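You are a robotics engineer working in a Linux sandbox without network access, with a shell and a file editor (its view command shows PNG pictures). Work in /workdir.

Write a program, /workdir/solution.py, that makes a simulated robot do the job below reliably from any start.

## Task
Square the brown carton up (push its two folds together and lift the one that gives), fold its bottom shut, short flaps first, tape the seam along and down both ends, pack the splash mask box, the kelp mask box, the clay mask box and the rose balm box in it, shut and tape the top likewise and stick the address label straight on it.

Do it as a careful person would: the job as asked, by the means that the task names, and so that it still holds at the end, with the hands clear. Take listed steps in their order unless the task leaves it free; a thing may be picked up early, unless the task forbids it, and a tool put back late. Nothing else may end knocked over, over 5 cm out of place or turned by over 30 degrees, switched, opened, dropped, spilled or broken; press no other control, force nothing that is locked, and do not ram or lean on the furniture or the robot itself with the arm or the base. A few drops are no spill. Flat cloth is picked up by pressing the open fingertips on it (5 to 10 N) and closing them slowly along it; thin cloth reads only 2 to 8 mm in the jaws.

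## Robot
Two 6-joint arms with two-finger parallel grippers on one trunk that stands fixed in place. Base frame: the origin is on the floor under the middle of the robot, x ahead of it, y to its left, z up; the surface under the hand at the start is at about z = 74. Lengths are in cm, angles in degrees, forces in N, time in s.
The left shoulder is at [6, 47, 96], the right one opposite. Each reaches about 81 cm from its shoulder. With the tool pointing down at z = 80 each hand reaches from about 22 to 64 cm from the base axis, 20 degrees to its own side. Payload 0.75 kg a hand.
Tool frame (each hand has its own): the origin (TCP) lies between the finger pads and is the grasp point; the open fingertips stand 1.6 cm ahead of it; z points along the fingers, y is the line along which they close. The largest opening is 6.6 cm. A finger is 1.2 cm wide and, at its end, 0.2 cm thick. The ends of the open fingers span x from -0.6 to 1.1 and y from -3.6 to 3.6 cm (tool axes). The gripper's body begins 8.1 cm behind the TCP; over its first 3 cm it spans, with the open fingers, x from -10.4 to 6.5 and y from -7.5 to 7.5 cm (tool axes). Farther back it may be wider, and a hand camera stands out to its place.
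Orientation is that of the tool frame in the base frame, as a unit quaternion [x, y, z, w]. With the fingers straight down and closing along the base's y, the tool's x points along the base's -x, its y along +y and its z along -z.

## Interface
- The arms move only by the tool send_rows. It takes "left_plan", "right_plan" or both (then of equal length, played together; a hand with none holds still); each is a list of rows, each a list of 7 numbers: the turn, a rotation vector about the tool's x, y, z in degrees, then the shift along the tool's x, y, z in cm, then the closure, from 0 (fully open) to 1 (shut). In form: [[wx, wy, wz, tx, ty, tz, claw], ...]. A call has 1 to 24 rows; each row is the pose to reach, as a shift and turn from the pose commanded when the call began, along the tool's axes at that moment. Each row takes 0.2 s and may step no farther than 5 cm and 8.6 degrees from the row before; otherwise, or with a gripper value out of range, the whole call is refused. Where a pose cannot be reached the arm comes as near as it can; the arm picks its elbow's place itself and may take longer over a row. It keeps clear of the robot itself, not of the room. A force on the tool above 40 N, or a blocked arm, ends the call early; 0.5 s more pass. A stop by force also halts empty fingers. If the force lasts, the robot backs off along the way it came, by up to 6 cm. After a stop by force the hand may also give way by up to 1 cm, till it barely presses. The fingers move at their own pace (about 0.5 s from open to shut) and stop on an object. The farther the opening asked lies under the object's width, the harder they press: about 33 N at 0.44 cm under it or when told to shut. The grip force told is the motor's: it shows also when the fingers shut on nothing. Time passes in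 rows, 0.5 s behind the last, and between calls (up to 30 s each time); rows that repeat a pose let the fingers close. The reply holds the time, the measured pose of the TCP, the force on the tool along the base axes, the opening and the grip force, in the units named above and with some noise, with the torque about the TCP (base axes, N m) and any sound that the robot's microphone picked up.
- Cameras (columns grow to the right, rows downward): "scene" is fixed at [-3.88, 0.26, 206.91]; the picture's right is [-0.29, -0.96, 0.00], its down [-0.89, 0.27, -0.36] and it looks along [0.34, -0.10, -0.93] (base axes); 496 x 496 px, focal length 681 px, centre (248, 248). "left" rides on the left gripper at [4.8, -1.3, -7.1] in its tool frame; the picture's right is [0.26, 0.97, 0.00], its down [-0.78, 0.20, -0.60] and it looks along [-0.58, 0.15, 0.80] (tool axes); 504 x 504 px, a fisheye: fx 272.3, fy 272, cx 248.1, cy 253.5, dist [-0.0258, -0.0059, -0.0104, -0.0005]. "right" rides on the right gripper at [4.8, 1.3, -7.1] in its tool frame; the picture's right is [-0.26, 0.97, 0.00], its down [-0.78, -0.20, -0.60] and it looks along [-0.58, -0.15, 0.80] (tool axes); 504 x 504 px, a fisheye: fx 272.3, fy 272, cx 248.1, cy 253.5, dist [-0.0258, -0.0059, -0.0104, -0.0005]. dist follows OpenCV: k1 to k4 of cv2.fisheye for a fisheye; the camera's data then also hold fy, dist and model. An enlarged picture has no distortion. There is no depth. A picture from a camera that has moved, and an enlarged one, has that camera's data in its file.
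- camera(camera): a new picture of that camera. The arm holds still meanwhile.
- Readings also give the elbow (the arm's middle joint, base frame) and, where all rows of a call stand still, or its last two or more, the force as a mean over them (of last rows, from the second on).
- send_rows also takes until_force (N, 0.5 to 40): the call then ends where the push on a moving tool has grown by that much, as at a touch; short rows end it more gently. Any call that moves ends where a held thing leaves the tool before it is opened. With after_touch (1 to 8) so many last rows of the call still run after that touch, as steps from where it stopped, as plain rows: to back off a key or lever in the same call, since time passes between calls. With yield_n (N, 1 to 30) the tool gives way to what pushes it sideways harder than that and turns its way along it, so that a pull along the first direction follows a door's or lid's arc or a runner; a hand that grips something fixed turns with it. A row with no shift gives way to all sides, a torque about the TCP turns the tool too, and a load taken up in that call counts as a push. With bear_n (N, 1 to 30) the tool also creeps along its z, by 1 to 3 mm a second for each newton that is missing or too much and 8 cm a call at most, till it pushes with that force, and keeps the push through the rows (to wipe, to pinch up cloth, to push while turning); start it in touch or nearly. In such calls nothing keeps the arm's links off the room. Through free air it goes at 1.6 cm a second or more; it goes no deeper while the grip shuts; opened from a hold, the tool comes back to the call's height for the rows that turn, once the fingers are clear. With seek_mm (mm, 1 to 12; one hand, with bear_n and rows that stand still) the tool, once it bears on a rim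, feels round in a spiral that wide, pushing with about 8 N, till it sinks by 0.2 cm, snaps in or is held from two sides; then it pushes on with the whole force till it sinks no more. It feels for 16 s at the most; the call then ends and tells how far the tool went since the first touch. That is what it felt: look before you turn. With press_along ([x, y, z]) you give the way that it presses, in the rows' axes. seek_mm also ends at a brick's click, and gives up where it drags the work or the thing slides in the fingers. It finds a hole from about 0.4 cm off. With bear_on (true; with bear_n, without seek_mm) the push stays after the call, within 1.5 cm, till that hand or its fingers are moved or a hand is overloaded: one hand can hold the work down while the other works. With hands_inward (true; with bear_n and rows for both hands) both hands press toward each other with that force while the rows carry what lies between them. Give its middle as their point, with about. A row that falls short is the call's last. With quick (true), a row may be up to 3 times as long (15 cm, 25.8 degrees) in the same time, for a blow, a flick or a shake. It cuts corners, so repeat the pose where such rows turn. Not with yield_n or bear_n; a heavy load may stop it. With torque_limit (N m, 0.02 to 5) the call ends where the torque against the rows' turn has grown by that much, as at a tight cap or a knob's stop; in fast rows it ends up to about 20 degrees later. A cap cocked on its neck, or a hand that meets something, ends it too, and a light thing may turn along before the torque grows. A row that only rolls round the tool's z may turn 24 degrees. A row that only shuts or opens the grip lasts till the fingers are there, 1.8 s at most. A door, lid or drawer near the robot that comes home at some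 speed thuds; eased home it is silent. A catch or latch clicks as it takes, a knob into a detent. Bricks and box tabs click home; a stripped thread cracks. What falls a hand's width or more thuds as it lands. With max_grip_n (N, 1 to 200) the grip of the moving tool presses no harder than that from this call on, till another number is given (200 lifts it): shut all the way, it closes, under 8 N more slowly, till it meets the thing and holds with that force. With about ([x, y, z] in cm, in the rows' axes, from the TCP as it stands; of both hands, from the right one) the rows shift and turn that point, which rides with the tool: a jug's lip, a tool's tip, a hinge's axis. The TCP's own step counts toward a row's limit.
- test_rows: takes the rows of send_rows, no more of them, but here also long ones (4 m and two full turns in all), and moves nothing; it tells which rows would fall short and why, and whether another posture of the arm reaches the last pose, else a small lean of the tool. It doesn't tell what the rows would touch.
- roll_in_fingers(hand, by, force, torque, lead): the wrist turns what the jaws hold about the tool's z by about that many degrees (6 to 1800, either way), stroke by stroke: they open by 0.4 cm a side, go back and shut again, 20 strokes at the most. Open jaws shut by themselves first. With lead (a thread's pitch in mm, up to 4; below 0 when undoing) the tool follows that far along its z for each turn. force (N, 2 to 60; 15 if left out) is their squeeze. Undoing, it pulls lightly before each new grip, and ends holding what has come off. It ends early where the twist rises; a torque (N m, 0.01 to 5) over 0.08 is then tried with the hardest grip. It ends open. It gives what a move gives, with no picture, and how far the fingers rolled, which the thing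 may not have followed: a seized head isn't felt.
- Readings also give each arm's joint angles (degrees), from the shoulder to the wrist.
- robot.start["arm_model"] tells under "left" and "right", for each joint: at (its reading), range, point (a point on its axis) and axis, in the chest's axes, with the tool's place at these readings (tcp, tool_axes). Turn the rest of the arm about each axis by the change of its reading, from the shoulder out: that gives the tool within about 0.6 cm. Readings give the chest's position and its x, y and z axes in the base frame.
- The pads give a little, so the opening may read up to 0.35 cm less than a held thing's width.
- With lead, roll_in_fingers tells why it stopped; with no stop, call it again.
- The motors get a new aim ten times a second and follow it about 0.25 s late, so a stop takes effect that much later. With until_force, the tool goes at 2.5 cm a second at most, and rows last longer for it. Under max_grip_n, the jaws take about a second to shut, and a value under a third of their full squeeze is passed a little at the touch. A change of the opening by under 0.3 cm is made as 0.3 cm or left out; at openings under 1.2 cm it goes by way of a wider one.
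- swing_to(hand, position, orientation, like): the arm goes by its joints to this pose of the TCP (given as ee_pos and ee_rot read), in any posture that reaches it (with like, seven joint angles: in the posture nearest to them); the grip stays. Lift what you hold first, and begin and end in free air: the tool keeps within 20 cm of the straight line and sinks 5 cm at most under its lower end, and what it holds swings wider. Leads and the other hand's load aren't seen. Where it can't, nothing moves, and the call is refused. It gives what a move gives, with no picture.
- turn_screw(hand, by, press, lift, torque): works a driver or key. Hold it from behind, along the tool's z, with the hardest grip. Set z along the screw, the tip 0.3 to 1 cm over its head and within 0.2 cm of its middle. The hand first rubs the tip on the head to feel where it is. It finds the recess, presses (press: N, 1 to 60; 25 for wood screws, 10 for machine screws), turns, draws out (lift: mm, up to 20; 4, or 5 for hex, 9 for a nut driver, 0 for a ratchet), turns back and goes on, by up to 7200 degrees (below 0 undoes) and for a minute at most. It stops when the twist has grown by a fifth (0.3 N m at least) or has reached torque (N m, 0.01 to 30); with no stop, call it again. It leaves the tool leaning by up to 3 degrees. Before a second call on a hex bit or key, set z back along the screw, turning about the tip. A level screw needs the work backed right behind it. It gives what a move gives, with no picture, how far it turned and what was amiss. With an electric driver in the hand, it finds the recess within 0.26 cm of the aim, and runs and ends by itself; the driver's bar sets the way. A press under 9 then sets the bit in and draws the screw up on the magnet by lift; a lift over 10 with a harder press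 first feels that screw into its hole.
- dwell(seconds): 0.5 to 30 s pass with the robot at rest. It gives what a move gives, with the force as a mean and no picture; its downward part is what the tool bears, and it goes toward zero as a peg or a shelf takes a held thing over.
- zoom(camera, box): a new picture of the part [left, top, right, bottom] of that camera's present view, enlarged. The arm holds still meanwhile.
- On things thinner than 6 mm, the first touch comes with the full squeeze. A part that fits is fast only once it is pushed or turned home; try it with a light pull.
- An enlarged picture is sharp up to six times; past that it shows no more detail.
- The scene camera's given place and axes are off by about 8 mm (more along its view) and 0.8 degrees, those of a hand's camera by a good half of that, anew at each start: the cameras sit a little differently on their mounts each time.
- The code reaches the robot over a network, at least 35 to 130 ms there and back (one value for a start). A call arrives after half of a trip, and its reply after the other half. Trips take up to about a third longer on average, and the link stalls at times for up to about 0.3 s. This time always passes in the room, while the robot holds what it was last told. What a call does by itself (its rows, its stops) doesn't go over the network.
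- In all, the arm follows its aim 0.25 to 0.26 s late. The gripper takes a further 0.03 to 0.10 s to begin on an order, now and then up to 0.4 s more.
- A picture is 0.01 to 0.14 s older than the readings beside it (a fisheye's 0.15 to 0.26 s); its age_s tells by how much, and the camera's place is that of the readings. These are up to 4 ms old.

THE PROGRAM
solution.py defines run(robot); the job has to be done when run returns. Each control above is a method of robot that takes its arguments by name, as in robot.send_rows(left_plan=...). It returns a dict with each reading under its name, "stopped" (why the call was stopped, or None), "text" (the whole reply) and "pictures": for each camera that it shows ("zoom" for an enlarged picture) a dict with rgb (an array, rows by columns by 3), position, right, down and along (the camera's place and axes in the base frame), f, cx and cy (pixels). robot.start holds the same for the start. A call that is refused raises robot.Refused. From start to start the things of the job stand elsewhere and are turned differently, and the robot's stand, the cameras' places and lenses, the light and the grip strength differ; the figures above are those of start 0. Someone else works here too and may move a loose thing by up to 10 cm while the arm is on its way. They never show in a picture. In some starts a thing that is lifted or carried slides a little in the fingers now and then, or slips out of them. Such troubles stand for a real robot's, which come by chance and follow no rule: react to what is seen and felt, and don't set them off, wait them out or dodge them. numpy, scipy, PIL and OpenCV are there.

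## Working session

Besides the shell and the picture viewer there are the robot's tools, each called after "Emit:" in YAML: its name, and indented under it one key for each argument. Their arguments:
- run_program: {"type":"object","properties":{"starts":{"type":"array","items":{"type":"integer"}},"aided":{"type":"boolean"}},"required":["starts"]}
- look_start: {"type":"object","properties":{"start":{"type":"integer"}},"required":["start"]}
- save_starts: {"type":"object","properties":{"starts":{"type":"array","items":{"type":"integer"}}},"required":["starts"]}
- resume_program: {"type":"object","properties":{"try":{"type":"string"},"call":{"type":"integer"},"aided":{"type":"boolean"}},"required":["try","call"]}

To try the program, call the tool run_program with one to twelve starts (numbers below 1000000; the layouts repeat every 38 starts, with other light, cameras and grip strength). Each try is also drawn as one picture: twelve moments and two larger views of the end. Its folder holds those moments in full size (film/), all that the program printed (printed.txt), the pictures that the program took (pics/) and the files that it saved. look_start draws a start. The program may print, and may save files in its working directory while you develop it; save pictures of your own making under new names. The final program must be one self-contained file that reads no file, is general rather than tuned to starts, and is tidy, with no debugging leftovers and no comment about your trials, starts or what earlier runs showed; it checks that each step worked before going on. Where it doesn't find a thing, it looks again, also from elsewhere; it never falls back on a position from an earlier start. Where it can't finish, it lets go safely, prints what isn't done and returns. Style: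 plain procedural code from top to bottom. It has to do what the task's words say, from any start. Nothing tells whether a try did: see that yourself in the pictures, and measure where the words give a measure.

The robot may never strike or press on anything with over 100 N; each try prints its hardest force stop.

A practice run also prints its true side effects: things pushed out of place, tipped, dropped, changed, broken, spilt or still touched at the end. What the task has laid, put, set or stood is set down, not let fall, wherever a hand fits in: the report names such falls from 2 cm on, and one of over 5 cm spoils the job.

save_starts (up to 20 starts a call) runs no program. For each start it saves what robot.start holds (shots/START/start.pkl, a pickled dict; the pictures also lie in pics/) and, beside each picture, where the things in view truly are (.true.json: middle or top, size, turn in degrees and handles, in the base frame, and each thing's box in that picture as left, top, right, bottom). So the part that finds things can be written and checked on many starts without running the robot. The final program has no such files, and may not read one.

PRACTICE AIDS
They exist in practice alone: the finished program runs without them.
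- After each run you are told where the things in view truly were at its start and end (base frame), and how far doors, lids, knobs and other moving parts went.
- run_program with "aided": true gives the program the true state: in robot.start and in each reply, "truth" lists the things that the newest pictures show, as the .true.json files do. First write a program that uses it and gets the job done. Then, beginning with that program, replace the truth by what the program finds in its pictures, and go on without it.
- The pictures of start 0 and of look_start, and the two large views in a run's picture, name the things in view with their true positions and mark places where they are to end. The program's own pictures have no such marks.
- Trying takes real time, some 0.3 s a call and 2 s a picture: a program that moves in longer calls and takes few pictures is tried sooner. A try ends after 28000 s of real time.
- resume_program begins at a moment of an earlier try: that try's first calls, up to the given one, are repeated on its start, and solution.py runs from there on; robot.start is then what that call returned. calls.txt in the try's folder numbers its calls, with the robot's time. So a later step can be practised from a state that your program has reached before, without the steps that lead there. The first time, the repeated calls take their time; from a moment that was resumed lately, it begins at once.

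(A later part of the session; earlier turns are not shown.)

```bash
cd /workdir; cat src/b_vision.py src/c_fit.py
```

```text
# ---------------------------------------------------------------- solids

def solid(points):
    """The convex hull of some points: its corners, its faces' planes and short pieces of its edges,
    each with its middle, half its length and the normals of its two faces."""
    points = np.array(points, float)
    hull, pieces = ConvexHull(points), []
    for i, others in enumerate(hull.neighbors):
        for j in others:
            faces = hull.equations[[i, j], :3]
            if i < j and faces[0] @ faces[1] < 0.9999:
                a, b = points[np.intersect1d(hull.simplices[i], hull.simplices[j])]
                n = round(norm(b - a) / 2.4 + 0.1)
                pieces += [(a + (b - a) * (k + 0.5) / n, (b - a) / 2 / n, *faces) for k in range(n)]
    return SimpleNamespace(corners=points, planes=np.unique(hull.equations.round(5), axis=0),
                           pieces=np.array(pieces).reshape(-1, 4, 3))


def corners(xs, ys, zs):
    return [(x, y, z) for x in xs for y in ys for z in zs]


def block(xs, ys, zs):
    return solid(corners(xs, ys, zs))


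def drum(x, y, radius, zs, sides=20):
    return solid([(x + radius * cos(a), y + radius * sin(a), z)
                  for a in np.arange(sides) * 360 / sides for z in zs])


def first_hit(parts, origin, rays):
    """How far each ray goes till it meets one of the parts, each a solid with its place and axes."""
    hit = np.full(len(rays), np.inf)
    for shape, place, axes in parts:
        height = shape.planes[:, :3] @ (axes.T @ (origin - place)) + shape.planes[:, 3]
        slope = rays @ (axes @ shape.planes[:, :3].T) + 1e-12
        t = -height / slope
        enter, leave = np.where(slope < 0, t, -np.inf).max(1), np.where(slope > 0, t, np.inf).min(1)
        hit = np.where((enter < leave) & (enter > 0), np.minimum(hit, enter), hit)
    return hit


FINGER = {s: solid(corners((-0.8, 1.3), (-0.2 * s, 0.5 * s), (1.8,))
                   + corners((-2.9, 2.9), (-0.2 * s, 3.6 * s), (-4,))
                   + corners((-3.2, 3.2), (-0.2 * s, 4.4 * s), (-8,))) for s in (1, -1)}
PALM = [block((-3.5, 3.5), (-7.5, 7.5), (-11, -7.6)), block((-10.4, -3), (-2.6, 2.6), (-13.5, -8)),
        block((-3.5, 3.5), (-3.5, 3.5), (-23, -11)), block((3.5, 6.5), (-3, 3), (-9.5, -7))]
LINK = block((-4.5, 4.5), (-4.5, 4.5), (-3, 33))


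def hand_parts(pose, opening):
    place, axes = pose
    return [(FINGER[s], place + axes[:, 1] * s * opening / 2, axes) for s in (1, -1)] \
        + [(shape, place, axes) for shape in PALM]


def links(hand, q):
    _, joint_axes, points = chain(hand, q)
    return [(LINK, a, jaws(b - a, joint_axes[1])) for a, b in (points[1:3], points[2:4])]


def arm_parts(camera, reply):
    """The arms as that camera sees them."""
    parts = []
    for hand in HANDS:
        q = read_joints(hand, reply) + S.zero[hand]
        parts += hand_parts(forward(hand, q), reply[hand + '_width'])[:-1 if hand == camera else None]
        parts += links(hand, q)
    return parts


# ---------------------------------------------------------------- cameras

def place_camera(view, zero, mount):
    """The camera's true place and axes, given the errors of the joints and of its mount."""
    if view.camera == 'scene':
        return view.told[0] + mount[:3], turn(mount[3:]) @ view.told[1]
    place, axes = read_pose(view.camera, view.reply)
    true_place, true_axes = true_pose(view.camera, view.reply, zero)
    return (true_place + true_axes @ (axes.T @ (view.told[0] - place) + mount[:3]),
            true_axes @ turn(mount[3:]) @ axes.T @ view.told[1])


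def prepare(view):
    """Works out where the picture was taken from and where the arms hide the room."""
    view.origin, view.axes = place_camera(view, S.zero.get(view.camera), S.mount[view.camera])
    height, breadth = view.rgb.shape[:2]
    grid = np.stack(np.meshgrid(np.arange(2, breadth, 4), np.arange(2, height, 4)), -1)
    depth = first_hit(arm_parts(view.camera, view.reply), view.origin, rays_of(view, grid.reshape(-1, 2)))
    depth = np.minimum(depth, 1000).reshape(grid.shape[:2]).astype(np.float32)
    if view.dist is not None:
        depth[np.linalg.norm(grid - view.centre, axis=-1) > 272] = 0
    view.depth = cv2.erode(depth, np.ones((3, 3), np.uint8))
    view.tone = cv2.GaussianBlur(np.log(view.rgb.astype(np.float32) + 30), (0, 0), 0.7)
    return view


def picture(camera, box=None):
    if box is None:
        data = S.robot.camera(camera=camera)['pictures'][camera]
    else:
        data = S.robot.zoom(camera=camera, box=[int(round(v)) for v in box])['pictures']['zoom']
    axes = Rotation.from_matrix(np.column_stack([data['right'], data['down'], data['along']])).as_matrix()
    return prepare(SimpleNamespace(
        camera=camera, rgb=np.array(data['rgb']), told=(vec(*data['position']), axes),
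        reply={key: value for key, value in S.reply.items() if key.startswith(HANDS)},
        focal=vec(data['f'], data.get('fy') or data['f']), centre=vec(data['cx'], data['cy']),
        dist=data['dist'] if data.get('model') == 'fisheye' else None))


def overview(middle, radius):
    """An enlarged picture of that part of the room from the scene camera."""
    size = S.scene.rgb.shape[0]
    half = min(radius * S.scene.focal[0] / norm(middle - S.scene.origin), size / 2 - 1)
    spot = np.clip(project(S.scene, middle), half, size - half)
    return picture('scene', [*(spot - half), *(spot + half)])


def bulge(view, angle):
    return 1 + sum(k * angle ** (2 * i + 2) for i, k in enumerate(view.dist))


def project(view, points):
    q = (points - view.origin) @ view.axes
    if view.dist is None:
        return view.centre + view.focal * q[..., :2] / np.maximum(q[..., 2:], 1e-3)
    radius = np.linalg.norm(q[..., :2], axis=-1, keepdims=True) + 1e-9
    angle = np.minimum(np.arctan2(radius, q[..., 2:]), 1.35)
    return view.centre + view.focal * q[..., :2] / radius * angle * bulge(view, angle)


def rays_of(view, pixels):
    q = (pixels - view.centre) / view.focal
    if view.dist is None:
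        return unit(np.column_stack([q, np.ones(len(q))])) @ view.axes.T
    angle = radius = np.linalg.norm(q, axis=-1, keepdims=True) + 1e-9
    for _ in range(8):
        angle = np.minimum(radius / bulge(view, angle), 1.35)
    return np.hstack([q / radius * np.sin(angle), np.cos(angle)]) @ view.axes.T


def sample(image, pixels):
    pixels = (pixels - 0.5).astype(np.float32)
    return cv2.remap(image, pixels[..., 0], pixels[..., 1], cv2.INTER_LINEAR, borderMode=cv2.BORDER_REPLICATE)


def in_sight(view, points, pixels):
    inside = ((pixels > 3) & (pixels < vec(*view.rgb.shape[1::-1]) - 3)).all(-1)
    cell = np.clip(pixels // 4, 0, vec(*view.depth.shape[::-1]) - 1).astype(int)
    return inside & (view.depth[cell[..., 1], cell[..., 0]] > np.linalg.norm(points - view.origin, axis=-1))


def looking(hand, eye, target, up=Z):
    """The tool's pose that puts the hand's camera at `eye`, facing `target`."""
    s = SIDE[hand]
    axes = tool(target - eye, -up) @ tool(vec(-0.58, 0.15 * s, 0.8), vec(-0.78, 0.2 * s, -0.6)).T
    return eye - axes @ vec(4.8, -1.3 * s, -7.1), axes


# ---------------------------------------------------------------- calibration

AWAY = vec(-20, -20, 105, 0, 85, 0)
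SURVEY = [(47, -24, 138, -47, 45, -13), (76, 40, 51, -28, 94, 30), (70, 26, 56, -11, 69, 107),
          (62, 52, 34, -53, 93, -35), (68, 39, 51, -62, 72, -134), (30, 10, 80, 0, 75, -40),
          (4, 32, 68, 49, 110, -24), (7, 35, 50, 54, 106, 28), (6, 16, 91, 73, 72, 56),
          (-3, -15, 144, 79, 65, -26), (13, -31, 144, 56, 53, -12), (8, -12, 100, 0, 100, 8)]


def features(view):
    mask = cv2.resize((view.depth > 900).astype(np.uint8), view.rgb.shape[1::-1])
    finder = cv2.SIFT_create(1500, contrastThreshold=0.015, enable_precise_upscale=True)
    spots, looks = finder.detectAndCompute(cv2.cvtColor(view.rgb, cv2.COLOR_RGB2GRAY), mask)
    if len(spots) < 2:
        return np.zeros((2, 2)), np.zeros((2, 128), np.float32)
    return np.array([spot.pt for spot in spots]) + 0.5, np.sqrt(looks / looks.sum(1, keepdims=True))


def link_features(views, found, tolerance, ratio):
    """Chains like features whose rays meet: the view, the landmark and the ray of each sighting."""
    rays = [rays_of(view, spots) for view, (spots, _) in zip(views, found)]
    first = np.cumsum([0] + [len(r) for r in rays])
    links = []
    for a in range(len(views)):
        for b in range(a):
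            likeness = found[a][1] @ found[b][1].T
            i, j = np.arange(len(likeness)), likeness.argmax(1)
            best, mutual = likeness[i, j], likeness.argmax(0)[j] == i
            likeness[i, j] = -1
            keep = mutual & (1 - best < ratio ** 2 * (1 - likeness.max(1)))
            i, j = i[keep], j[keep]
            u, v, base = rays[a][i], rays[b][j], views[b].origin - views[a].origin
            uv = (u * v).sum(1)
            s = (u @ base - uv * (v @ base)) / np.maximum(1 - uv ** 2, 1e-6)
            t = s * uv - v @ base
            gap = np.linalg.norm(u * s[:, None] - v * t[:, None] - base, axis=1)
            keep = (s > 5) & (t > 5) & (gap < np.radians(tolerance) * (s + t))
            if keep.sum() >= 4:
                links.append([i[keep] + first[a], j[keep] + first[b]])
    if not links:
        raise Failed('the cameras show too little to measure the arms by')
    links = np.hstack(links)
    mark = connected_components(coo_matrix((np.ones(links.shape[1]), links), (first[-1],) * 2), False)[1]
    owner = np.repeat(np.arange(len(views)), np.diff(first))
    count, distinct = np.bincount(mark), np.bincount(np.unique(mark * 100 + owner) // 100)
    keep = (count[mark] >= 3) & (distinct[mark] >= 0.8 * count[mark])
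    owner = owner[keep]
    own_rays = np.einsum('ni,nij->nj', np.vstack(rays)[keep], np.array([v.axes for v in views])[owner])
    return owner, np.unique(mark[keep], return_inverse=True)[1], own_rays


def totals(index, values, shape):
    out = np.zeros(shape + values.shape[1:])
    np.add.at(out, index, values)
    return out


def split_errors(x):
    return {'left': x[:6], 'right': x[6:12]}, {'left': x[12:18], 'right': x[18:24], 'scene': x[24:]}


def adjust(views, owner, mark, own_rays, x, tolerances):
    """Bundle adjustment of the landmarks, the joints' zero errors and the cameras' mounts."""
    spread = np.r_[[0.8, 0.6, 0.5, 2, 2, 2] * 2, ([0.4] * 3 + [0.25] * 3) * 2, [0.7] * 6]

    def cameras(errors):
        zero, mount = split_errors(errors)
        poses = [place_camera(view, zero.get(view.camera), mount[view.camera]) for view in views]
        return np.array([pose[0] for pose in poses]), np.array([pose[1] for pose in poses])

    origins, axes = cameras(x)
    effect = np.column_stack([
        np.hstack([o - origins, rotvec(a @ axes.swapaxes(1, 2))]).ravel() / 0.01
        for o, a in map(cameras, x + 0.01 * np.eye(len(x)))])
    n, m, points = mark.max() + 1, len(views), None
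    for tolerance in np.radians(tolerances):
        origins, axes = cameras(x)
        start, ray = origins[owner], np.einsum('nij,nj->ni', axes[owner], own_rays)
        if points is None:
            across = np.eye(3) - ray[:, :, None] * ray[:, None]
            points = np.linalg.solve(totals(mark, across, (n,)) + 1e-7 * np.eye(3),
                                     totals(mark, across @ start[..., None], (n,)))[..., 0]
        distance = np.linalg.norm(points[mark] - start, axis=1)[:, None]
        toward = (points[mark] - start) / distance
        miss = (toward - ray)[..., None]
        weight = 1 / (tolerance ** 2 + (miss ** 2).sum(1, keepdims=True))
        by_point = (np.eye(3) - toward[:, :, None] * toward[:, None]) / distance[..., None]
        by_view = np.concatenate([-by_point, np.radians(np.cross(np.eye(3), ray[:, None]))], 2)
        point_t, view_t = by_point.swapaxes(1, 2) * weight, by_view.swapaxes(1, 2) * weight
        own = totals(mark, point_t @ by_point, (n,))
        own = np.linalg.inv(own + 1e-4 * np.eye(3) * (1 + np.trace(own, axis1=1, axis2=2))[:, None, None])
        pull = totals(mark, point_t @ miss, (n,))
        shared = totals((owner, mark), view_t @ by_point, (m, n))
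        passed, shared = (a.swapaxes(1, 2).reshape(6 * m, -1) for a in (shared @ own, shared))
        normal = block_diag(*totals(owner, view_t @ by_view, (m,))) - passed @ shared.T
        slope = totals(owner, view_t @ miss, (m,)).ravel() - passed @ pull.ravel()
        change = -np.linalg.solve(effect.T @ normal @ effect + np.diag(spread ** -2),
                                  effect.T @ slope + x / spread ** 2)
        x = x + change
        points = points - (own @ (pull + (shared.T @ effect @ change).reshape(n, 3, 1)))[..., 0]
    return x, points, np.linalg.norm(miss[..., 0], axis=1) < np.radians(0.25)


def solve_errors(views):
    found = [features(view) for view in views]
    x = np.zeros(30)
    for links, tolerances in (((6, 0.75), np.geomspace(3, 0.12, 12)), ((0.3, 0.88), np.geomspace(0.3, 0.1, 8))):
        owner, mark, own_rays = link_features(views, found, *links)
        x, points, fits = adjust(views, owner, mark, own_rays, x, tolerances)
        S.zero, S.mount = split_errors(x)
        for view in views:
            prepare(view)
    S.landmarks = points[np.bincount(mark, fits) >= 4]
    return np.bincount(owner, fits, len(views))


def calibrate():
    """Looks at the table from many postures and works out the errors of the arms and cameras."""
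    swing({hand: [AWAY] for hand in HANDS})
    S.scene = picture('scene')
    views = [S.scene, overview(vec(55, 0, TABLE), 28)]
    for nudge in (0, 5):
        for hand in HANDS:
            for q in SURVEY:
                swing({hand: [vec(*q) + nudge * vec(0, -1, 0, 1, 0, 1)]})
                dwell(0.5)
                views.append(picture(hand))
            swing({hand: [AWAY]})
        good = solve_errors(views) >= 25
        for hand in HANDS:
            forget(hand)
        seen = [view.camera for view, ok in zip(views, good) if ok]
        if 'scene' in seen and min(seen.count(hand) for hand in HANDS) >= 7:
            return views
    raise Failed('the cameras show too little to measure the arms by')



# ---------------------------------------------------------------- fitting shapes to pictures

def outline(parts):
    pieces = [shape.pieces @ axes.T for shape, _, axes in parts]
    for own, (_, place, _) in zip(pieces, parts):
        own[:, 0] += place
    return np.concatenate(pieces)


def facing(view, pieces, parts):
    """Which pieces of edges the parts themselves leave open to the camera."""
    middle, _, a, b = pieces.swapaxes(0, 1)
    back = view.origin - middle
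    one, other = (a * back).sum(1) > 0, (b * back).sum(1) > 0
    return np.where((a * b).sum(1) < 0.8, one | other, one ^ other) \
        & (first_hit(parts, view.origin, -unit(back)) > np.linalg.norm(back, axis=1) - 0.3)


def edges_near(view, pieces, shifts):
    """The picture's edges beside each piece: how far off (pixels) and how clear they are, how far
    each of the shifts moves the piece across itself, and how exact a match can be."""
    line = project(view, pieces[:, :1] + pieces[:, 1:2] * np.linspace(-0.8, 0.8, 7)[:, None])
    across = unit(line[:, -1] - line[:, 0] + 1e-9)[:, ::-1] * vec(1, -1)
    effect = ((project(view, pieces[:, 0] + 0.01 * shifts) - line[:, 3]) * across).sum(-1).T / 0.01
    exact = np.hypot(0.7, 0.08 * view.focal[0] / np.linalg.norm(pieces[:, 0] - view.origin, axis=1))
    span = 2.5 * np.linalg.norm(effect, axis=1) + 3 * exact
    offsets = np.arange(-2 - int(min(span.max(), 70)), 3 + int(min(span.max(), 70)))
    pixels = line[:, None] + across[:, None, None] * offsets[:, None, None]
    tone = sample(view.tone, pixels.reshape(len(line), -1, 2)).reshape(len(line), -1, 7, 3)
    steps = np.sort(tone[:, 2:] - tone[:, :-2], axis=2)[:, :, 2:5].mean(2)
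    slope = np.linalg.norm(steps, axis=-1)
    before, at, after = slope[:, :-2], slope[:, 1:-1], slope[:, 2:]
    peak = (at > before) & (at >= after) & (at > 0.025) & (np.abs(offsets[2:-2]) < span[:, None])
    where = offsets[2:-2] + (after - before) / np.maximum(4 * at - 2 * before - 2 * after, 1e-6) * peak
    clear = peak * at / (at + 0.06)
    best = np.argsort(-clear, axis=1)[:, :5]
    return np.take_along_axis(where, best, 1), np.take_along_axis(clear, best, 1), effect, exact


def sightings(model, x, spread, views, around):
    parts = model(x)
    pieces = outline(parts)
    shifts = np.array([outline(model(x + 0.01 * d))[:, 0] - pieces[:, 0] for d in np.diag(spread)]) / 0.01
    found = []
    for view in views:
        ends = project(view, pieces[:, :1] + pieces[:, 1:2] * vec(-1, 0, 1)[:, None])
        keep = np.flatnonzero(in_sight(view, pieces[:, 0], ends[:, 1])
                              & (np.linalg.norm(ends[:, 2] - ends[:, 0], axis=1) > 5))
        keep = keep[facing(view, pieces[keep], parts + list(around))]
        if len(keep):
            found.append(edges_near(view, pieces[keep], shifts[:, keep]))
    return [np.concatenate(column) for column in zip(*found)]


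def fit(model, x, spread, views, around=(), scales=(1, 0.35, 0.1)):
    """Moves a model's parameters, by about their spread at most, till its edges lie on those of the
    pictures. Returns them and how well the pictures bear them out, from 0 to 1."""
    x, spread, chance = np.array(x, float), np.array(spread, float), np.random.default_rng(0)
    gone, support = np.zeros(len(x)), 0.0
    for scale in scales:
        seen = sightings(model, x, spread * scale, views, around)
        if not seen:
            return x, 0.0
        where, clear, effect, exact = seen
        blur = np.hypot(exact, 0.25 * np.linalg.norm(effect, axis=1))

        def matches(step, tolerance):
            return clear * np.exp(-0.5 * (((step @ effect.T)[..., None] - where) / tolerance[:, None]) ** 2)

        trials = np.vstack([np.zeros(len(x)), chance.normal(size=(300, len(x)))])
        step = trials[np.argmax(matches(trials, blur).max(2).sum(1) - 0.5 * ((gone + trials * scale) ** 2).sum(1))]
        for share in (1, 1, 0.6, 0.3, 0.1, 0):
            tolerance = exact + share * (blur - exact)
            match = matches(step, tolerance)
            aim = where[np.arange(len(where)), match.argmax(1)]
            weighed = effect.T * match.max(1) / tolerance ** 2
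            step = np.linalg.solve(weighed @ effect + scale ** 2 * np.eye(len(x)), weighed @ aim - scale * gone)
        x, gone = x + step * scale * spread, gone + step * scale
        support = matches(step, 1.3 * exact).max(1).sum() / (len(where) + 4)
    return x, float(support)


def edge_maps(view, grain):
    """How clear a straight edge lies near each pixel, for twelve directions; grain is in pixels."""
    shrink = max(1.0, grain / 3)
    tone = cv2.resize(view.tone, None, fx=1 / shrink, fy=1 / shrink, interpolation=cv2.INTER_AREA)
    dx, dy = cv2.Sobel(tone, -1, 1, 0) / 4, cv2.Sobel(tone, -1, 0, 1) / 4
    maps = []
    for angle in np.arange(12) * 15:
        stroke = np.zeros((9, 9), np.float32)
        for t in np.linspace(-4, 4, 17):
            stroke[round(4 + t * sin(angle)), round(4 + t * cos(angle))] += 1 / 17
        across, along = (np.linalg.norm(cv2.filter2D(dx * a + dy * b, -1, stroke), axis=-1)
                         for a, b in ((sin(angle), -cos(angle)), (cos(angle), sin(angle))))
        slope = np.maximum(across - along, 0).astype(np.float32)
        clear = cv2.GaussianBlur(slope / (slope + 0.06), (0, 0), 1.0)
        maps.append(clear - 0.4 * cv2.GaussianBlur(clear, (0, 0), 5))
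    return np.array(maps), shrink


def search(model, middle, radius, yaws, views, count=6):
    """The likeliest places and turns, within the radius, of a model with the parameters x, y and yaw."""
    ticks = np.arange(-radius, radius + 0.1, 0.6)
    grid = np.array([[(x, y, 0)] for x in ticks for y in ticks if np.hypot(x, y) <= radius])
    total, number = np.zeros((2, len(yaws), len(grid)))
    for view in views:
        maps, shrink = edge_maps(view, 0.7 * view.focal[0] / norm(vec(*middle[:2], TABLE) - view.origin))
        for k, yaw in enumerate(yaws):
            parts = model(vec(*middle[:2], yaw))
            pieces = outline(parts)
            pieces = pieces[facing(view, pieces, parts)]
            pieces = pieces[::1 + len(pieces) // 50]
            points = grid + pieces[:, 0]
            pixels = project(view, points)
            way = project(view, points + pieces[:, 1]) - pixels
            direction = np.round(np.degrees(np.arctan2(way[..., 1], way[..., 0])) / 15).astype(int) % 12
            seen = in_sight(view, points, pixels)
            cell = np.clip(pixels / shrink, 0, vec(*maps.shape[:0:-1]) - 1).astype(int)
            total[k] += (maps[direction, cell[..., 1], cell[..., 0]] * seen).sum(1)
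            number[k] += seen.sum(1)
    score, found = total / (number + 0.3 * number.max() + 1), []
    for _ in range(count):
        k, i = np.unravel_index(score.argmax(), score.shape)
        found.append(vec(*(middle[:2] + grid[i, 0, :2]), yaws[k]))
        score[np.ix_(np.abs(wrap(yaws - yaws[k], 180)) < 25, np.linalg.norm(grid[:, 0] - grid[i], axis=1) < 2)] = -1
    return found
```

```bash
cd /workdir; cat src/d_things.py
```

```text
# ---------------------------------------------------------------- the things of the job

def placed(parts, place, axes):
    return [(shape, place + axes @ own, axes @ own_axes) for shape, own, own_axes in parts]


def rigid(*shapes):
    return [(shape, np.zeros(3), np.eye(3)) for shape in shapes]


def cuboid(length, breadth, height):
    return block((-length / 2, length / 2), (-breadth / 2, breadth / 2), (-height / 2, height / 2))


CARD, LENGTH, BREADTH, FLAP = 0.37, 22.0, 14.9, 7.55
HINGE = (5.55, 5.2)  # from the carton's middle to the creases of its long and its short flaps
WALLS = [cuboid(size + CARD, CARD, 2 * hinge) for size, hinge in zip((LENGTH, BREADTH), HINGE)]
FLAPS = [block((0.3 - size / 2, size / 2 - 0.3), (-CARD / 2, CARD / 2), (0, FLAP)) for size in (LENGTH, BREADTH)]
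OPEN, SHUT = (0,) * 4, (90,) * 4


def carton_parts(corner, upper, lower):
    """Walls, upper flaps and lower flaps round the carton's middle, with x along it and z through it;
    each four begin at -y and go round by +x."""
    half, side = LENGTH / 2 * X, BREADTH / 2 * heading(corner)
    rim = [-half - side, half - side, half + side, side - half]
    walls, flaps = [], {1: [], -1: []}
    for k in range(4):
        axes = about_z(yaw_of(rim[(k + 1) % 4] - rim[k]))
        middle = (rim[k] + rim[(k + 1) % 4] - CARD * axes[:, 1]) / 2
        walls.append((WALLS[k % 2], middle, axes))
        for end, angle in ((1, upper[k]), (-1, lower[k])):
            along = end * Z * cos(angle) + axes[:, 1] * sin(angle)
            flaps[end].append((FLAPS[k % 2], middle + end * HINGE[k % 2] * Z, tool(along, axes[:, 0])))
    return walls + flaps[1] + flaps[-1]


def lying(corner):
    """The carton on its side, with the middle of the wall that it lies on for its origin."""
    return placed(carton_parts(corner, OPEN, OPEN), BREADTH / 2 * vec(cos(corner), 0, sin(corner)) + CARD * Z,
                  np.column_stack([X, Z, -Y]))


BOXES = {'splash mask box': (15, 4.7, 4.7), 'kelp mask box': (10.5, 5.5, 3.6),
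         'rose balm box': (7.8, 4.8, 3.2), 'clay mask box': (5.6, 5.6, 4.6)}
LABEL = cuboid(7.6, 11.4, 0.03)
LABEL_ON_FEEDER = vec(0, -2.6, 7.5)
ROLLER, ROLLER_RADIUS = vec(11.0, -5.87, 0), 1.25
GUN = rigid(drum(0, 0, 5.45, (-2.4, 2.4), 18), drum(0, 0, 3.9, (-2.45, 2.45), 14),
            drum(*ROLLER[:2], ROLLER_RADIUS, (-2.4, 2.4), 12),
            solid(corners((-18.65, -6), (-3.8, -1.6), (-1.2, 1.2)) + corners((-18.65, -6), (-3.3, -2.1), (-1.75, 1.75))))
# each thing's parts, how high its origin lies over the table, and the turns to try in looking for it
SHAPES = {'carton': (lying(2), 0, np.arange(-150, -29, 3.0)),
          'feeder': (rigid(block((-6, 6), (-5.6, 5.6), (0, 7.45))) + [(LABEL, LABEL_ON_FEEDER, np.eye(3))],
                     0, np.arange(-150, -29, 6.0)),
          'gun': (GUN, 2.9, np.arange(-60, 61, 4.0)),
          **{name: (rigid(cuboid(*size)), size[2] / 2, np.arange(0, 180, 6.0 if size[0] > 10 else 9.0))
             for name, size in BOXES.items()}}
STANCES = {'on its side': 0, 'on its flaps': HINGE[0] + FLAP, 'upright': HINGE[0] + CARD / 2}


def carton_shape(stance, corner, upper):
    if stance == 'on its side':
        return lying(corner)
    return carton_parts(corner, upper, OPEN if stance == 'on its flaps' else SHUT)


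def on_table(name, x):
    """A thing's pose, given its x, y and yaw."""
    return vec(x[0], x[1], S.table + S.shape[name][1]), about_z(x[2])


def model_of(name):
    return lambda x: placed(S.shape[name][0], *on_table(name, x))


def note(name, x):
    S.spot[name] = vec(*x[:3])
    S.parts[name] = model_of(name)(x)


def note_carton(x, stance, corner, upper):
    S.stance, S.corner, S.upper = stance, corner, list(upper)
    S.shape['carton'] = carton_shape(stance, corner, upper), STANCES[stance], x[2] + np.arange(-45, 46, 3.0)
    note('carton', x)


def others(*names):
    return [part for name, parts in S.parts.items() if name not in names for part in parts]


# ---------------------------------------------------------------- keeping clear

def cloud(parts):
    return np.vstack([outline(parts)[:, 0]] + [place + shape.corners @ axes.T for shape, place, axes in parts])


def gaps(points, parts):
    """How far each point is from the nearest of the parts, at the least."""
    gap = np.full(points.shape[:-1], np.inf)
    for shape, place, axes in parts:
        gap = np.minimum(gap, ((points - place) @ (axes @ shape.planes[:, :3].T) + shape.planes[:, 3]).max(-1))
    return gap


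def gap_between(a, b):
    return min(gaps(cloud(a), b).min(), gaps(cloud(b), a).min()) if a and b else np.inf


def clearance(parts, around):
    """How far the parts keep from those around them, the table and the robot's platform."""
    points = cloud(parts)
    return min(gap_between(parts, around), points[:, 2].min() - S.table,
               np.maximum(points[:, 0] - 17, points[:, 2] - 84).min())


def limb(hand, pose):
    """The hand at this pose, with its forearm and with what it holds."""
    return hand_parts(pose, width(hand)) + placed(S.load[hand], *pose) + links(hand, inverse(hand, pose))[1:]


def raised(q, by):
    return q + by * vec(0, -1, 0.3, 0, 0, 0)


def travel(hand, pose):
    """Takes a hand to a pose by the joints, as high as it must to keep clear of everything."""
    other = OTHER[hand]
    around = others() + limb(other, S.aim[other]) + links(other, joints(other))
    start, goal = inverse(hand, S.aim[hand]), inverse(hand, pose)
    needed = min(2.5, *(clearance(limb(hand, end), around) - 0.3 for end in (S.aim[hand], pose)))
    ways = [[]] + [way for by in (10, 22, 35) for way in (
        [raised(start, by)], [raised(goal, by)], [raised(start, by), raised(goal, by)])]
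    for way in ways + [[raised(start, 30), AWAY, raised(goal, 30)]]:
        if all(clearance(limb(hand, p), around) > needed for p in joint_path(hand, way + [goal])):
            swing({hand: way + [goal]})
            return
    raise Failed(f'the {hand} hand has no free way')


def park(*hands):
    for hand in hands:
        travel(hand, forward(hand, AWAY))


# ---------------------------------------------------------------- finding things

ZONES = [vec(48, y, TABLE) for y in (20, -20, -58)]
FOUND = 0.42  # the support that a thing has where it truly is, at the least


def watching(hand, target, back, height, side=0):
    """A pose from which the hand's camera sees the target, from about its shoulder's side."""
    toward = heading(yaw_of(shoulder(hand) - target) + side)
    return looking(hand, target + back * toward + height * Z, target, toward)


def look_round(middle, radius, sides):
    """Pictures of a part of the table from the scene camera and from the nearer hand."""
    park(*HANDS)
    views, hand = [overview(middle, radius + 6)], 'left' if middle[1] > 0 else 'right'
    for side in sides:
        poses = [watching(hand, middle, back, 42, side) for back in range(12, 40, 3)]
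        travel(hand, next((pose for pose in poses if leeway(hand, [pose]) > 1), poses[-1]))
        dwell(0.5)
        views.append(picture(hand))
    park(hand)
    return middle, radius, views


def find(name, zones):
    """Searches zones of the table, each a middle, a radius and pictures, for a thing."""
    model, around, results = model_of(name), others(name), [(None, 0)]
    views = [view for zone in zones for view in zone[2]]
    for middle, radius, pictures in zones:
        for guess in search(model, middle, radius, S.shape[name][2], pictures[:2]):
            x, support = fit(model, guess, (0.5, 0.5, 4), views, around, (1, 0.2))
            if np.mean(gaps(cloud(model(x)), around) < 0.3) < 0.1:
                results.append((x, support))
    x, support = max(results, key=lambda result: result[1])
    if support > FOUND:
        note(name, x)
    return support > FOUND


def seek(name):
    """Looks for a thing near where it was, then all over the table from other sides."""
    if name in S.spot and find(name, [look_round(vec(*S.spot[name][:2], S.table), 16, (-50, 50))]):
        return
    if not find(name, [look_round(middle, 24, (0, 80, -80)) for middle in ZONES]):
        raise Failed(f'the {name} is not to be seen')


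def confirm(name, views):
    """Measures a thing anew. False if it had gone from its place and had to be sought."""
    x, support = fit(model_of(name), S.spot[name], (0.7, 0.7, 4), views, others(name))
    if support > FOUND:
        note(name, x)
    else:
        seek(name)
    return support > FOUND


def glance(target, radius, *hands):
    dwell(0.5)
    return [overview(target, radius)] + [picture(hand) for hand in hands]


def other_things():
    """Hulls round the landmarks that belong to none of the job's things."""
    points = S.landmarks[(np.abs(S.landmarks - vec(60, 0, S.table + 16)) < vec(40, 90, 15.5)).all(1)]
    points = points[gaps(points, others()) > 2]
    group = connected_components(np.linalg.norm(points - points[:, None], axis=2) < 7, False)[1]
    rim = np.array(corners((-1.5, 1.5), (-1.5, 1.5), (1.5,)))
    tops = [(points[group == k][:, None] + rim).reshape(-1, 3) for k in np.flatnonzero(np.bincount(group) > 3)]
    hulls = [np.vstack([top, top * vec(1, 1, 0) + S.table * Z]) for top in tops]
    return rigid(*(solid(hull[ConvexHull(hull).vertices]) for hull in hulls))


def survey():
    """Finds the job's things, the table's height and near edge, and what else stands about."""
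    S.table, S.shape, S.spot, S.parts = TABLE, dict(SHAPES), {}, {}
    views = calibrate()
    zones = [look_round(middle, 24, (-50, 50)) for middle in ZONES]
    for name in SHAPES:
        if not find(name, zones[1:] if name == 'gun' else zones[:2]):
            seek(name)
    fresh = [view for zone in zones for view in zone[2]]
    S.table += np.median([fit(lambda x: placed(model_of(name)(x), x[3] * Z, np.eye(3)), (*S.spot[name], 0),
                              (0.1, 0.1, 0.5, 0.3), views + fresh, others(name))[0][3] for name in SHAPES])
    for name in SHAPES:
        confirm(name, fresh)
    note_carton(S.spot['carton'], 'on its side', 2, OPEN)
    rim = block((0, 0.01), (-65, 10), (-0.01, 0))
    S.near = max((fit(lambda x: [(rim, vec(x[0], 0, S.table), about_z(x[1]))], (x, 0), (0.6, 1),
                      views + fresh, others(), (1, 0.2)) for x in np.arange(20, 37, 1.5)),
                 key=lambda result: result[1])[0][0]
    points = cloud(others())
    S.span = points[:, 1].min(), points[:, 1].max() + 4
    S.parts['others'] = other_things()
```

```bash
cd /workdir; cat src/e_boxes.py src/f_carton.py; cat dev/dev.py dev/mk.sh dev/at.sh dev/last.sh; cat dev/off.py
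```

```text
# ---------------------------------------------------------------- carrying things

def attach(frame, pose):
    return frame[0] + frame[1] @ pose[0], frame[1] @ pose[1]


def invert(pose):
    return -pose[1].T @ pose[0], pose[1].T


def workable(hand, pose, around, lift=7):
    """Whether the open hand can come down to this pose."""
    return slack(hand, pose) > 0.8 and leeway(hand, [shifted(pose, lift * Z), pose]) > 0.8 \
        and clearance(hand_parts(pose, 6.4), around) > 0.2


def holds(hand, size):
    return abs(width(hand) - size + 0.15) < 0.6


def pick(name, choose, size, lift=7):
    """Takes a thing up with the hand and grip (in the thing's frame) that `choose` gives."""
    for _ in range(5):
        hand, hold = choose()
        seen = S.spot[name]
        grip(hand, 0)
        travel(hand, shifted(attach(on_table(name, seen), hold), lift * Z))
        if not confirm(name, glance(on_table(name, seen)[0], 18, hand)) or norm(S.spot[name] - seen) > 3:
            continue
        pose = attach(on_table(name, S.spot[name]), hold)
        go({hand: shifted(pose, 3.5 * Z)})
        if move({hand: pose}, step=1.2) and lag(hand)[2] > -0.6:
            settle(hand)
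            grip(hand, 1)
            if holds(hand, size):
                S.hold[hand] = attach(invert(on_table(name, S.spot[name])), pose_of(hand))
                S.load[hand] = placed(S.shape[name][0], *invert(S.hold[hand]))
                del S.parts[name]
                shift(hand, lift * Z, step=2.5)
                return hand
        grip(hand, 0)
        shift(hand, lift * Z)
    raise Failed(f'the {name} could not be picked up')


def lost(name, hand, size):
    """Whether the thing has slipped out of the hand; if so it is looked for."""
    if holds(hand, size):
        return False
    S.load[hand] = []
    note(name, vec(*tip_of(hand)[:2], S.spot[name][2]))
    grip(hand, 0)
    seek(name)
    return True


def set_down(name, hand, x, size, lift=7):
    """Stands the held thing on the table at x, y and yaw."""
    pose = attach(on_table(name, x), S.hold[hand])
    travel(hand, shifted(pose, lift * Z))
    if lost(name, hand, size):
        return
    go({hand: shifted(pose, 2 * Z)})
    move({hand: shifted(pose, -0.2 * Z)}, step=0.8)
    S.load[hand] = []
    grip(hand, 0)
    shift(hand, lift * Z)
    note(name, x)
    confirm(name, glance(pose[0], 18, hand))


def box_grips(name, tilts=(0, 15, 30, 42), rolls=(0, 12)):
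    """Ways to hold a box, in its own frame, the handiest first."""
    length, breadth, height = BOXES[name]
    ways = {(tilt * a, roll * b, dip) for tilt in tilts for roll in rolls for dip in (2.3, 1.6)
            for a in (1, -1) for b in (1, -1)}
    return [by_tip((height / 2 - dip) * Z, about_z(yaw) @ about_y(tilt) @ turn(roll * X) @ tool(-Z, X))
            for tilt, roll, dip in sorted(ways, key=lambda w: (abs(w[0]) + 3 * abs(w[1]) - 25 * w[2], w))
            for yaw in range(0, 360, 90 if length == breadth else 180)]


def free_spots(name, keep_out, later):
    """Where a box could stand, the best first: roomy, out of the way later too, and near the right hand."""
    spots = np.array([(x, y, yaw) for x in np.arange(S.near + 3, 66, 2.0) for y in np.arange(*S.span, 2.0)
                      for yaw in range(0, 180, 30)])
    points = cloud(S.shape[name][0])
    points = points[np.abs(points[:, 2]) > BOXES[name][2] / 2 - 0.01]
    points = np.einsum('nij,pj->npi', turn(spots[:, 2:] * Z), points) \
        + (spots * vec(1, 1, 0) + (S.table + S.shape[name][1]) * Z)[:, None]
    keep = (points[..., 0].min(1) > S.near + 0.5) & (points[..., 1].max(1) < S.span[1])
    for parts, least in ((keep_out, 1.5), (others(name), 2.2)):
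        keep[keep] = gaps(points[keep], parts).min(1, initial=np.inf) > least
    spots, points = spots[keep], points[keep]
    far = np.linalg.norm(spots[:, :2] - shoulder('right')[:2], axis=1)
    cost = 30 * (gaps(points, later).min(1, initial=np.inf) < 1.5) + 10 * (far > 57) \
        - 4 * np.minimum(gaps(points, others(name)).min(1, initial=np.inf), 5) \
        + 0.15 * np.linalg.norm(spots[:, :2] - S.spot[name][:2], axis=1)
    return spots[np.argsort(cost)]


def plan_shift(name, spots):
    """A hand, a grip and the first of the spots to which it can take the box."""
    around, frame = others(name), on_table(name, S.spot[name])
    ways = [(hand, hold) for hold in box_grips(name) for hand in HANDS
            if workable(hand, attach(frame, hold), around)][:16]
    for spot in spots:
        for hand, hold in ways:
            for x in (spot, spot + vec(0, 0, 180)):
                if workable(hand, attach(on_table(name, x), hold), around):
                    return hand, hold, x
    return None


def shift_box(name, spots):
    """Moves a box to one of the spots that a function gives. False if there is no way to."""
    def choose():
        S.shift = plan_shift(name, spots())
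        if not S.shift:
            raise Failed(f'there is no room for the {name}')
        return S.shift[:2]

    if not plan_shift(name, spots()):
        return False
    hand = pick(name, choose, BOXES[name][1])
    set_down(name, hand, S.shift[2], BOXES[name][1])
    park(hand)
    return True


def make_room(needed, later=()):
    """Moves the boxes out of the space that is needed, and if it can be out of that needed later."""
    for _ in range(10):
        in_way = [name for name in BOXES if name not in S.packed and gap_between(S.parts[name], needed) < 0.5]
        if not in_way:
            return
        if not any(shift_box(name, lambda: free_spots(name, needed, later)) for name in in_way):
            break
    raise Failed('there is no room to work')


# ---------------------------------------------------------------- watching the carton

def carton_frame():
    return on_table('carton', S.spot['carton'])


def watch():
    """Pictures of the carton from the scene camera and from both hands."""
    middle = cloud(S.parts['carton']).mean(0)
    for hand in HANDS:
        travel(hand, watching(hand, middle, 30, 26))
    return glance(middle, 24, *HANDS)


def see_carton(corners=(), flaps=()):
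    """Measures the carton's place, its corner (trying these) and the angles of these upper flaps."""
    def model(x):
        return placed(carton_shape(S.stance, x[3], S.upper), *on_table('carton', x))

    for _ in range(2):
        views = watch()
        x, support = max((fit(model, (*S.spot['carton'], corner), (1.2, 1.2, 4, 3), views, others('carton'))
                          for corner in (S.corner, *corners)), key=lambda result: result[1])
        if support > CARTON_FOUND:
            break
        seek('carton')
    else:
        raise Failed('the carton does not look as it should')
    note_carton(x, S.stance, x[3], S.upper)
    for k in flaps:
        def flap(angle):
            upper = S.upper[:k] + [angle[0]] + S.upper[k + 1:]
            return placed(carton_shape(S.stance, S.corner, upper)[4 + k:5 + k], *carton_frame())

        around = [part for i, part in enumerate(S.parts['carton']) if i < 4 or i > 7 or i - 4 not in flaps]
        S.upper[k] = max((fit(flap, [angle], [5], views, around, (1, 0.3)) for angle in range(-70, 120, 10)),
                         key=lambda result: result[1])[0][0]
    if flaps:
        x = fit(model, x, (0.3, 0.3, 1, 1), views, others('carton'), (1, 0.3))[0]
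        note_carton(x, S.stance, x[3], S.upper)


CARTON_FOUND = 0.3


# ---------------------------------------------------------------- squaring the carton

def drag_pose(frame):
    """The right hand's open fingertips on the middle of the flat carton."""
    return leaning('right', frame[0] + frame[1] @ vec(7.5, 0, 1.1), tool(-Z, -frame[1][:, 1]))


def drag_carton(x):
    """Slides the flat carton over the table under the fingertips."""
    grip('right', 0)
    travel('right', shifted(drag_pose(carton_frame()), 9 * Z))
    if not confirm('carton', glance(carton_frame()[0], 28, 'right')):
        return
    start, end = drag_pose(carton_frame()), drag_pose(on_table('carton', x))
    go({'right': shifted(start, Z)})
    move({'right': start}, step=0.5, hold=2, pushes={'right': -7 * Z})
    move({'right': end}, step=1.5, hold=2, pushes={'right': -7 * Z + 3 * unit(end[0] - start[0])})
    note('carton', x)
    ease('right')
    shift('right', 9 * Z)
    see_carton()


def fold_pose(frame, hand, corner, out=0.0, up=0.0):
    """A fingertip against the hand's fold of the carton, which stands open by that corner."""
    s = SIDE[hand]
    pitch = np.interp(corner, (45, 60), (66, 44)) if hand == 'left' else 64
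    along = s * cos(pitch) * X - sin(pitch) * Z
    tip = -LENGTH / 2 * X if hand == 'left' else LENGTH / 2 * X + BREADTH * vec(cos(corner), 0, sin(corner) - sin(2))
    tip = tip - s * (0.95 + out) * X + (0.85 * cos(pitch) + up + (0.12 if hand == 'left' else 0.4)) * Z
    return leaning(hand, frame[0] + frame[1] @ tip, frame[1] @ tool(along, -s * X))


def touch_table(poses):
    """How far over these poses the hands meet the table."""
    go({hand: shifted(pose, 1.2 * Z) for hand, pose in poses.items()})
    move({hand: shifted(pose, -0.4 * Z) for hand, pose in poses.items()}, step=0.3, hold=2,
         pushes={hand: -3 * Z for hand in poses})
    found = {hand: tip_of(hand) - pose[0] - pose[1] @ TIP for hand, pose in poses.items()}
    move({hand: shifted(pose, 1.2 * Z) for hand, pose in poses.items()}, pushes={hand: 0 * Z for hand in poses})
    return {hand: offset[2] for hand, offset in found.items()}


def lift_fold():
    """Pushes the carton's two folds together and lifts the right one till the walls stand square."""
    for hand in HANDS:
        grip(hand, 1)
        travel(hand, fold_pose(carton_frame(), hand, 2, 2, 9))
    seen = S.spot['carton']
    if not confirm('carton', glance(carton_frame()[0], 28, *HANDS)) or norm(S.spot['carton'] - seen) > 2:
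        return False
    frame = carton_frame()
    u = frame[1][:, 0]
    level = touch_table({'left': fold_pose(frame, 'left', 2, 1.8, -0.12),
                         'right': fold_pose(frame, 'right', 2, 1.8, -0.4)})
    log('level', level)
    go({hand: fold_pose(frame, hand, 2, 1.2, level[hand]) for hand in HANDS}, step=0.4)
    move({hand: fold_pose(frame, hand, 2, -1, level[hand]) for hand in HANDS}, step=0.3, hold=1)
    out = {hand: -1 + SIDE[hand] * lag(hand) @ u for hand in HANDS}
    log('out', out)
    for corner, push in ((2, 18), (4, 18), (7, 18), (10, 18), (14, 14), (20, 10), (30, 8), (45, 6), (60, 6),
                         (75, 5), (86, 4)):
        goals = {hand: fold_pose(frame, hand, corner, out[hand], level[hand]) for hand in HANDS}
        way = unit(goals['left'][0] - goals['right'][0])
        if not move(goals, step=0.5 if corner < 20 else 1, angle=4, hold=3 if corner == 2 else 0,
                    pushes={'left': push * (way @ u) * -u, 'right': push * way}):
            return False
        if corner in (2,10,30,60,86): status('left',corner);status('right');tell()
    move({'left': [fold_pose(frame, 'left', 86, 3, 1), fold_pose(frame, 'left', 86, 12, 18)]}, pushes={'left': 0 * Z})
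    for corner, push in ((100, 5), (115, 4), (134, 4)):
        move({'right': [fold_pose(frame, 'right', a, out['right'], level['right']) for a in (corner - 7, corner)]},
             step=0.8, pushes={'right': -push * Z + 0.2 * push * -u * (corner < 120)})
    status('right');tell()
    dwell(HOLD)
    move({'right': [fold_pose(frame, 'right', a, out['right'], level['right']) for a in range(128, 94, -8)]},
         step=0.8, pushes={'right': -2 * Z})
    move({'right': shifted(S.aim['right'], 3 * Z)}, step=0.5, pushes={'right': 0 * Z})
    shift('right', 8 * Z)
    note_carton(S.spot['carton'], 'on its side', 88, OPEN)
    return True


HOLD = 20


# ---------------------------------------------------------------- standing it on its flaps

FLAP_GRIP = vec(-3, 0, 4.8), jaws(vec(sin(42), -0.2, -cos(42)), Y)


def standing_way(start, corner, end):
    """The left hand's poses that take the carton from its side onto its flaps, and the carton's."""
    first = attach(start, (BREADTH / 2 * vec(cos(corner), 0, sin(corner)) + CARD * Z, np.column_stack([X, Z, -Y])))
    parts = carton_parts(corner, OPEN, OPEN)
    points, frames = cloud(parts), [first]
    for place, axes in [first] + between(first, end, 8):
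        frames.append((vec(*place[:2], S.table + 3 - (points @ axes[2]).min()), axes))
    place, axes = parts[6][1:]
    return [attach(frame, attach((place, axes * vec(-1, -1, 1)), FLAP_GRIP)) for frame in frames + [end]], frames


def stand_carton(x):
    """Turns the carton from its side onto its top flaps by the upper one of its bottom flaps."""
    end = vec(*x[:2], S.table + STANCES['on its flaps']), about_z(x[2])
    way = standing_way(carton_frame(), S.corner, end)[0]
    park('right')
    grip('left', 0.3)
    before = shifted(way[0], -7 * way[0][1][:, 2])
    travel('left', before)
    go({'left': way[0]}, step=2)
    grip('left', 1)
    status('left','pinched');tell()
    move({'left': way[1:-1]}, step=2, angle=5)
    status('left','turned');tell()
    settle('left')
    move({'left': shifted(way[-1], -0.2 * Z)}, step=0.8)
    status('left','down');tell()
    grip('left', 0.3)
    shift('left', 3 * Z - 7 * way[-1][1][:, 2])
    note_carton(x, 'on its flaps', S.corner, OPEN)
    see_carton(flaps=range(4))


# ======== dev only
import pickle,time,os
np.set_printoptions(precision=2,suppress=True,linewidth=170)
def save(name='state'):
    dwell(.5);pickle.dump({k:v for k,v in S.__dict__.items() if k not in ('robot','reply')},open(name+'.pkl','wb'));print('SAVED',name,S.reply['t'])
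def load(robot,path):
    S.__dict__.update(pickle.load(open('/workdir/runs/'+path+'.pkl','rb')));S.robot=robot;S.reply=robot.start
    if 'left_ee_pos' not in S.reply: dwell(.5)
def slim(v):
    return SimpleNamespace(**{k:x for k,x in v.__dict__.items() if k not in ('tone','depth')})
def truth(cams=('scene',)):
    t={}
    for c in cams: t.update({k['name']:k for k in S.robot.camera(camera=c).get('truth') or []})
    return t
def log(*a):
    with open('log.txt','a') as f: print(*a,file=f)
def tell(tag='',cams=('scene',)):
    t=truth(cams);o=[]
    for n,v in t.items():
        w=n.split()
        if n=='brown carton': o.insert(0,f"C{v['centre']}y{v['yaw']:.0f}t{v['tilt']}")
        elif n.startswith('brown carton') and 'now' in v and abs(v['now'])>1.5: o.append(''.join(k[0] for k in [w[2].replace('back','k')]+w[3:])+f"={v['now']:.0f}")
    log(tag,S.reply['t'],' '.join(o[:1]+sorted(o[1:])))
def status(h,tag=''):
    log(f"{tag} t{S.reply['t']} {h[0]} tip{tip_of(h)} lag{lag(h)} r{rotvec(pose_of(h)[1]@S.aim[h][1].T).round(1)} push{S.push[h].round(1)} F{vec(*S.reply[h+'_contact_force'])} w{width(h)} q{joints(h).round(0)}",(S.reply['stopped'] or '')[:30])
_take=take
def take(r):
    _take(r)
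    odd={k:v for k,v in r.items() if k not in ('text','pictures','truth','t') and v is not None and not any(w in k for w in ('ee_','force','torque','width','joint','elbow','chest','still press','stops so far','stopped in'))}
    if odd and odd!={'heard':'rip'}: log('  !',r['t'],str(odd)[:170])
_fit=fit
def fit(*a,**k):
    r=_fit(*a,**k);S.last_fit=r;return r
_confirm=confirm
def confirm(name,views):
    x=S.spot[name];ok=_confirm(name,views);log('confirm',S.reply['t'],name[:6],ok,S.spot[name],'d',S.spot[name]-x,'%.2f'%S.last_fit[1]);return ok
_see=see_carton
def see_carton(*a,**k):
    _see(*a,**k);log('see',S.reply['t'],S.spot['carton'],'corner %.1f'%S.corner,np.round(S.upper),'%.2f'%S.last_fit[1]);tell('   true')
#!/bin/bash
# usage: mk.sh < experiment
cd /workdir; cat src/*.py dev/dev.py > dev/core.py; cat dev/core.py - > solution.py; python3 -m py_compile solution.py; python3 -m pyflakes solution.py 2>/dev/null | grep -i undefined
#!/bin/bash
# at.sh RUN : call numbers of the saved states
cd /workdir/runs/$1; grep SAVED printed.txt | while read a n t; do echo $n $t call $(awk -v t=$t '{for(i=1;i<=NF;i++) if($i+0==t && i>1){c=$1}} END{print c}' calls.txt); done
#!/bin/bash
# montage of the last N pictures of the newest run
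cd /workdir; r=${3:-$(ls -d runs/* | sort | tail -1)}
ls $r/pics/*.png | tail -n $1 | xargs python3 dev/mont.py view/a.png ${2:-3}; echo $r; tail -1 $r/calls.txt
# offline helpers
import sys,glob,pickle,time
exec(''.join(open(f).read() for f in sorted(glob.glob('/workdir/src/*.py'))))
np.set_printoptions(precision=2,suppress=True,linewidth=170)
def case(run):
    st=pickle.load(open(f'/workdir/runs/{run}/state.pkl','rb'));S.__dict__.update(st);S.table=TABLE;S.parts={};S.spot={}
    views,t=pickle.load(open(f'/workdir/runs/{run}/views.pkl','rb'))
    return [prepare(v) for v in views],t
def mont(ims,cols,path='/workdir/view/a.png',size=None):
    if size: ims=[cv2.resize(i,(size,int(size*i.shape[0]/i.shape[1])),interpolation=cv2.INTER_AREA) for i in ims]
    h=max(i.shape[0] for i in ims);w=max(i.shape[1] for i in ims);rows=-(-len(ims)//cols)
    out=np.zeros((rows*h,cols*w,3),np.uint8)
    for k,i in enumerate(ims):
        if i.ndim==2: i=np.dstack([i]*3)
        out[k//cols*h:k//cols*h+i.shape[0],k%cols*w:k%cols*w+i.shape[1]]=i
    cv2.imwrite(path,out[...,::-1])
def draw(view,parts,around=(),k=2,crop=True,col=(255,0,255)):
    im=cv2.resize(view.rgb,None,fx=k,fy=k,interpolation=cv2.INTER_CUBIC);P=outline(parts)
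    ok=facing(view,P,list(parts)+list(around))&in_sight(view,P[:,0],project(view,P[:,0]))
    a=project(view,P[:,0]-.5*P[:,1])*k-.5;b=project(view,P[:,0]+.5*P[:,1])*k-.5
    for p,q in zip(a[ok],b[ok]): cv2.line(im,tuple((p*8).astype(int)),tuple((q*8).astype(int)),col,1,cv2.LINE_AA,3)
    if crop and ok.any():
        lo=a[ok].min(0);hi=a[ok].max(0);c=(lo+hi)/2;h=(hi-lo).max()/2*1.15+8
        M=np.array([[1,0,h-c[0]],[0,1,h-c[1]]]);im=cv2.warpAffine(im,M.round(),(int(2*h),)*2)
    return im
RUNS=['068_start%d'%s for s in (9,12,17,19,36,20,29,24)];R70=['070_start%d'%s for s in (24,48,41,72)]
import json
def truth0(s):
    t={}
    for f in glob.glob(f'/workdir/shots/{s%38}/pics/000_*.true.json'): t.update({k['name']:k for k in json.load(open(f))['things']})
    return t
def state(path):
    S.__dict__.update(pickle.load(open(f'/workdir/runs/{path}.pkl','rb')));S.hold=getattr(S,'hold',{});S.packed=getattr(S,'packed',[])
```

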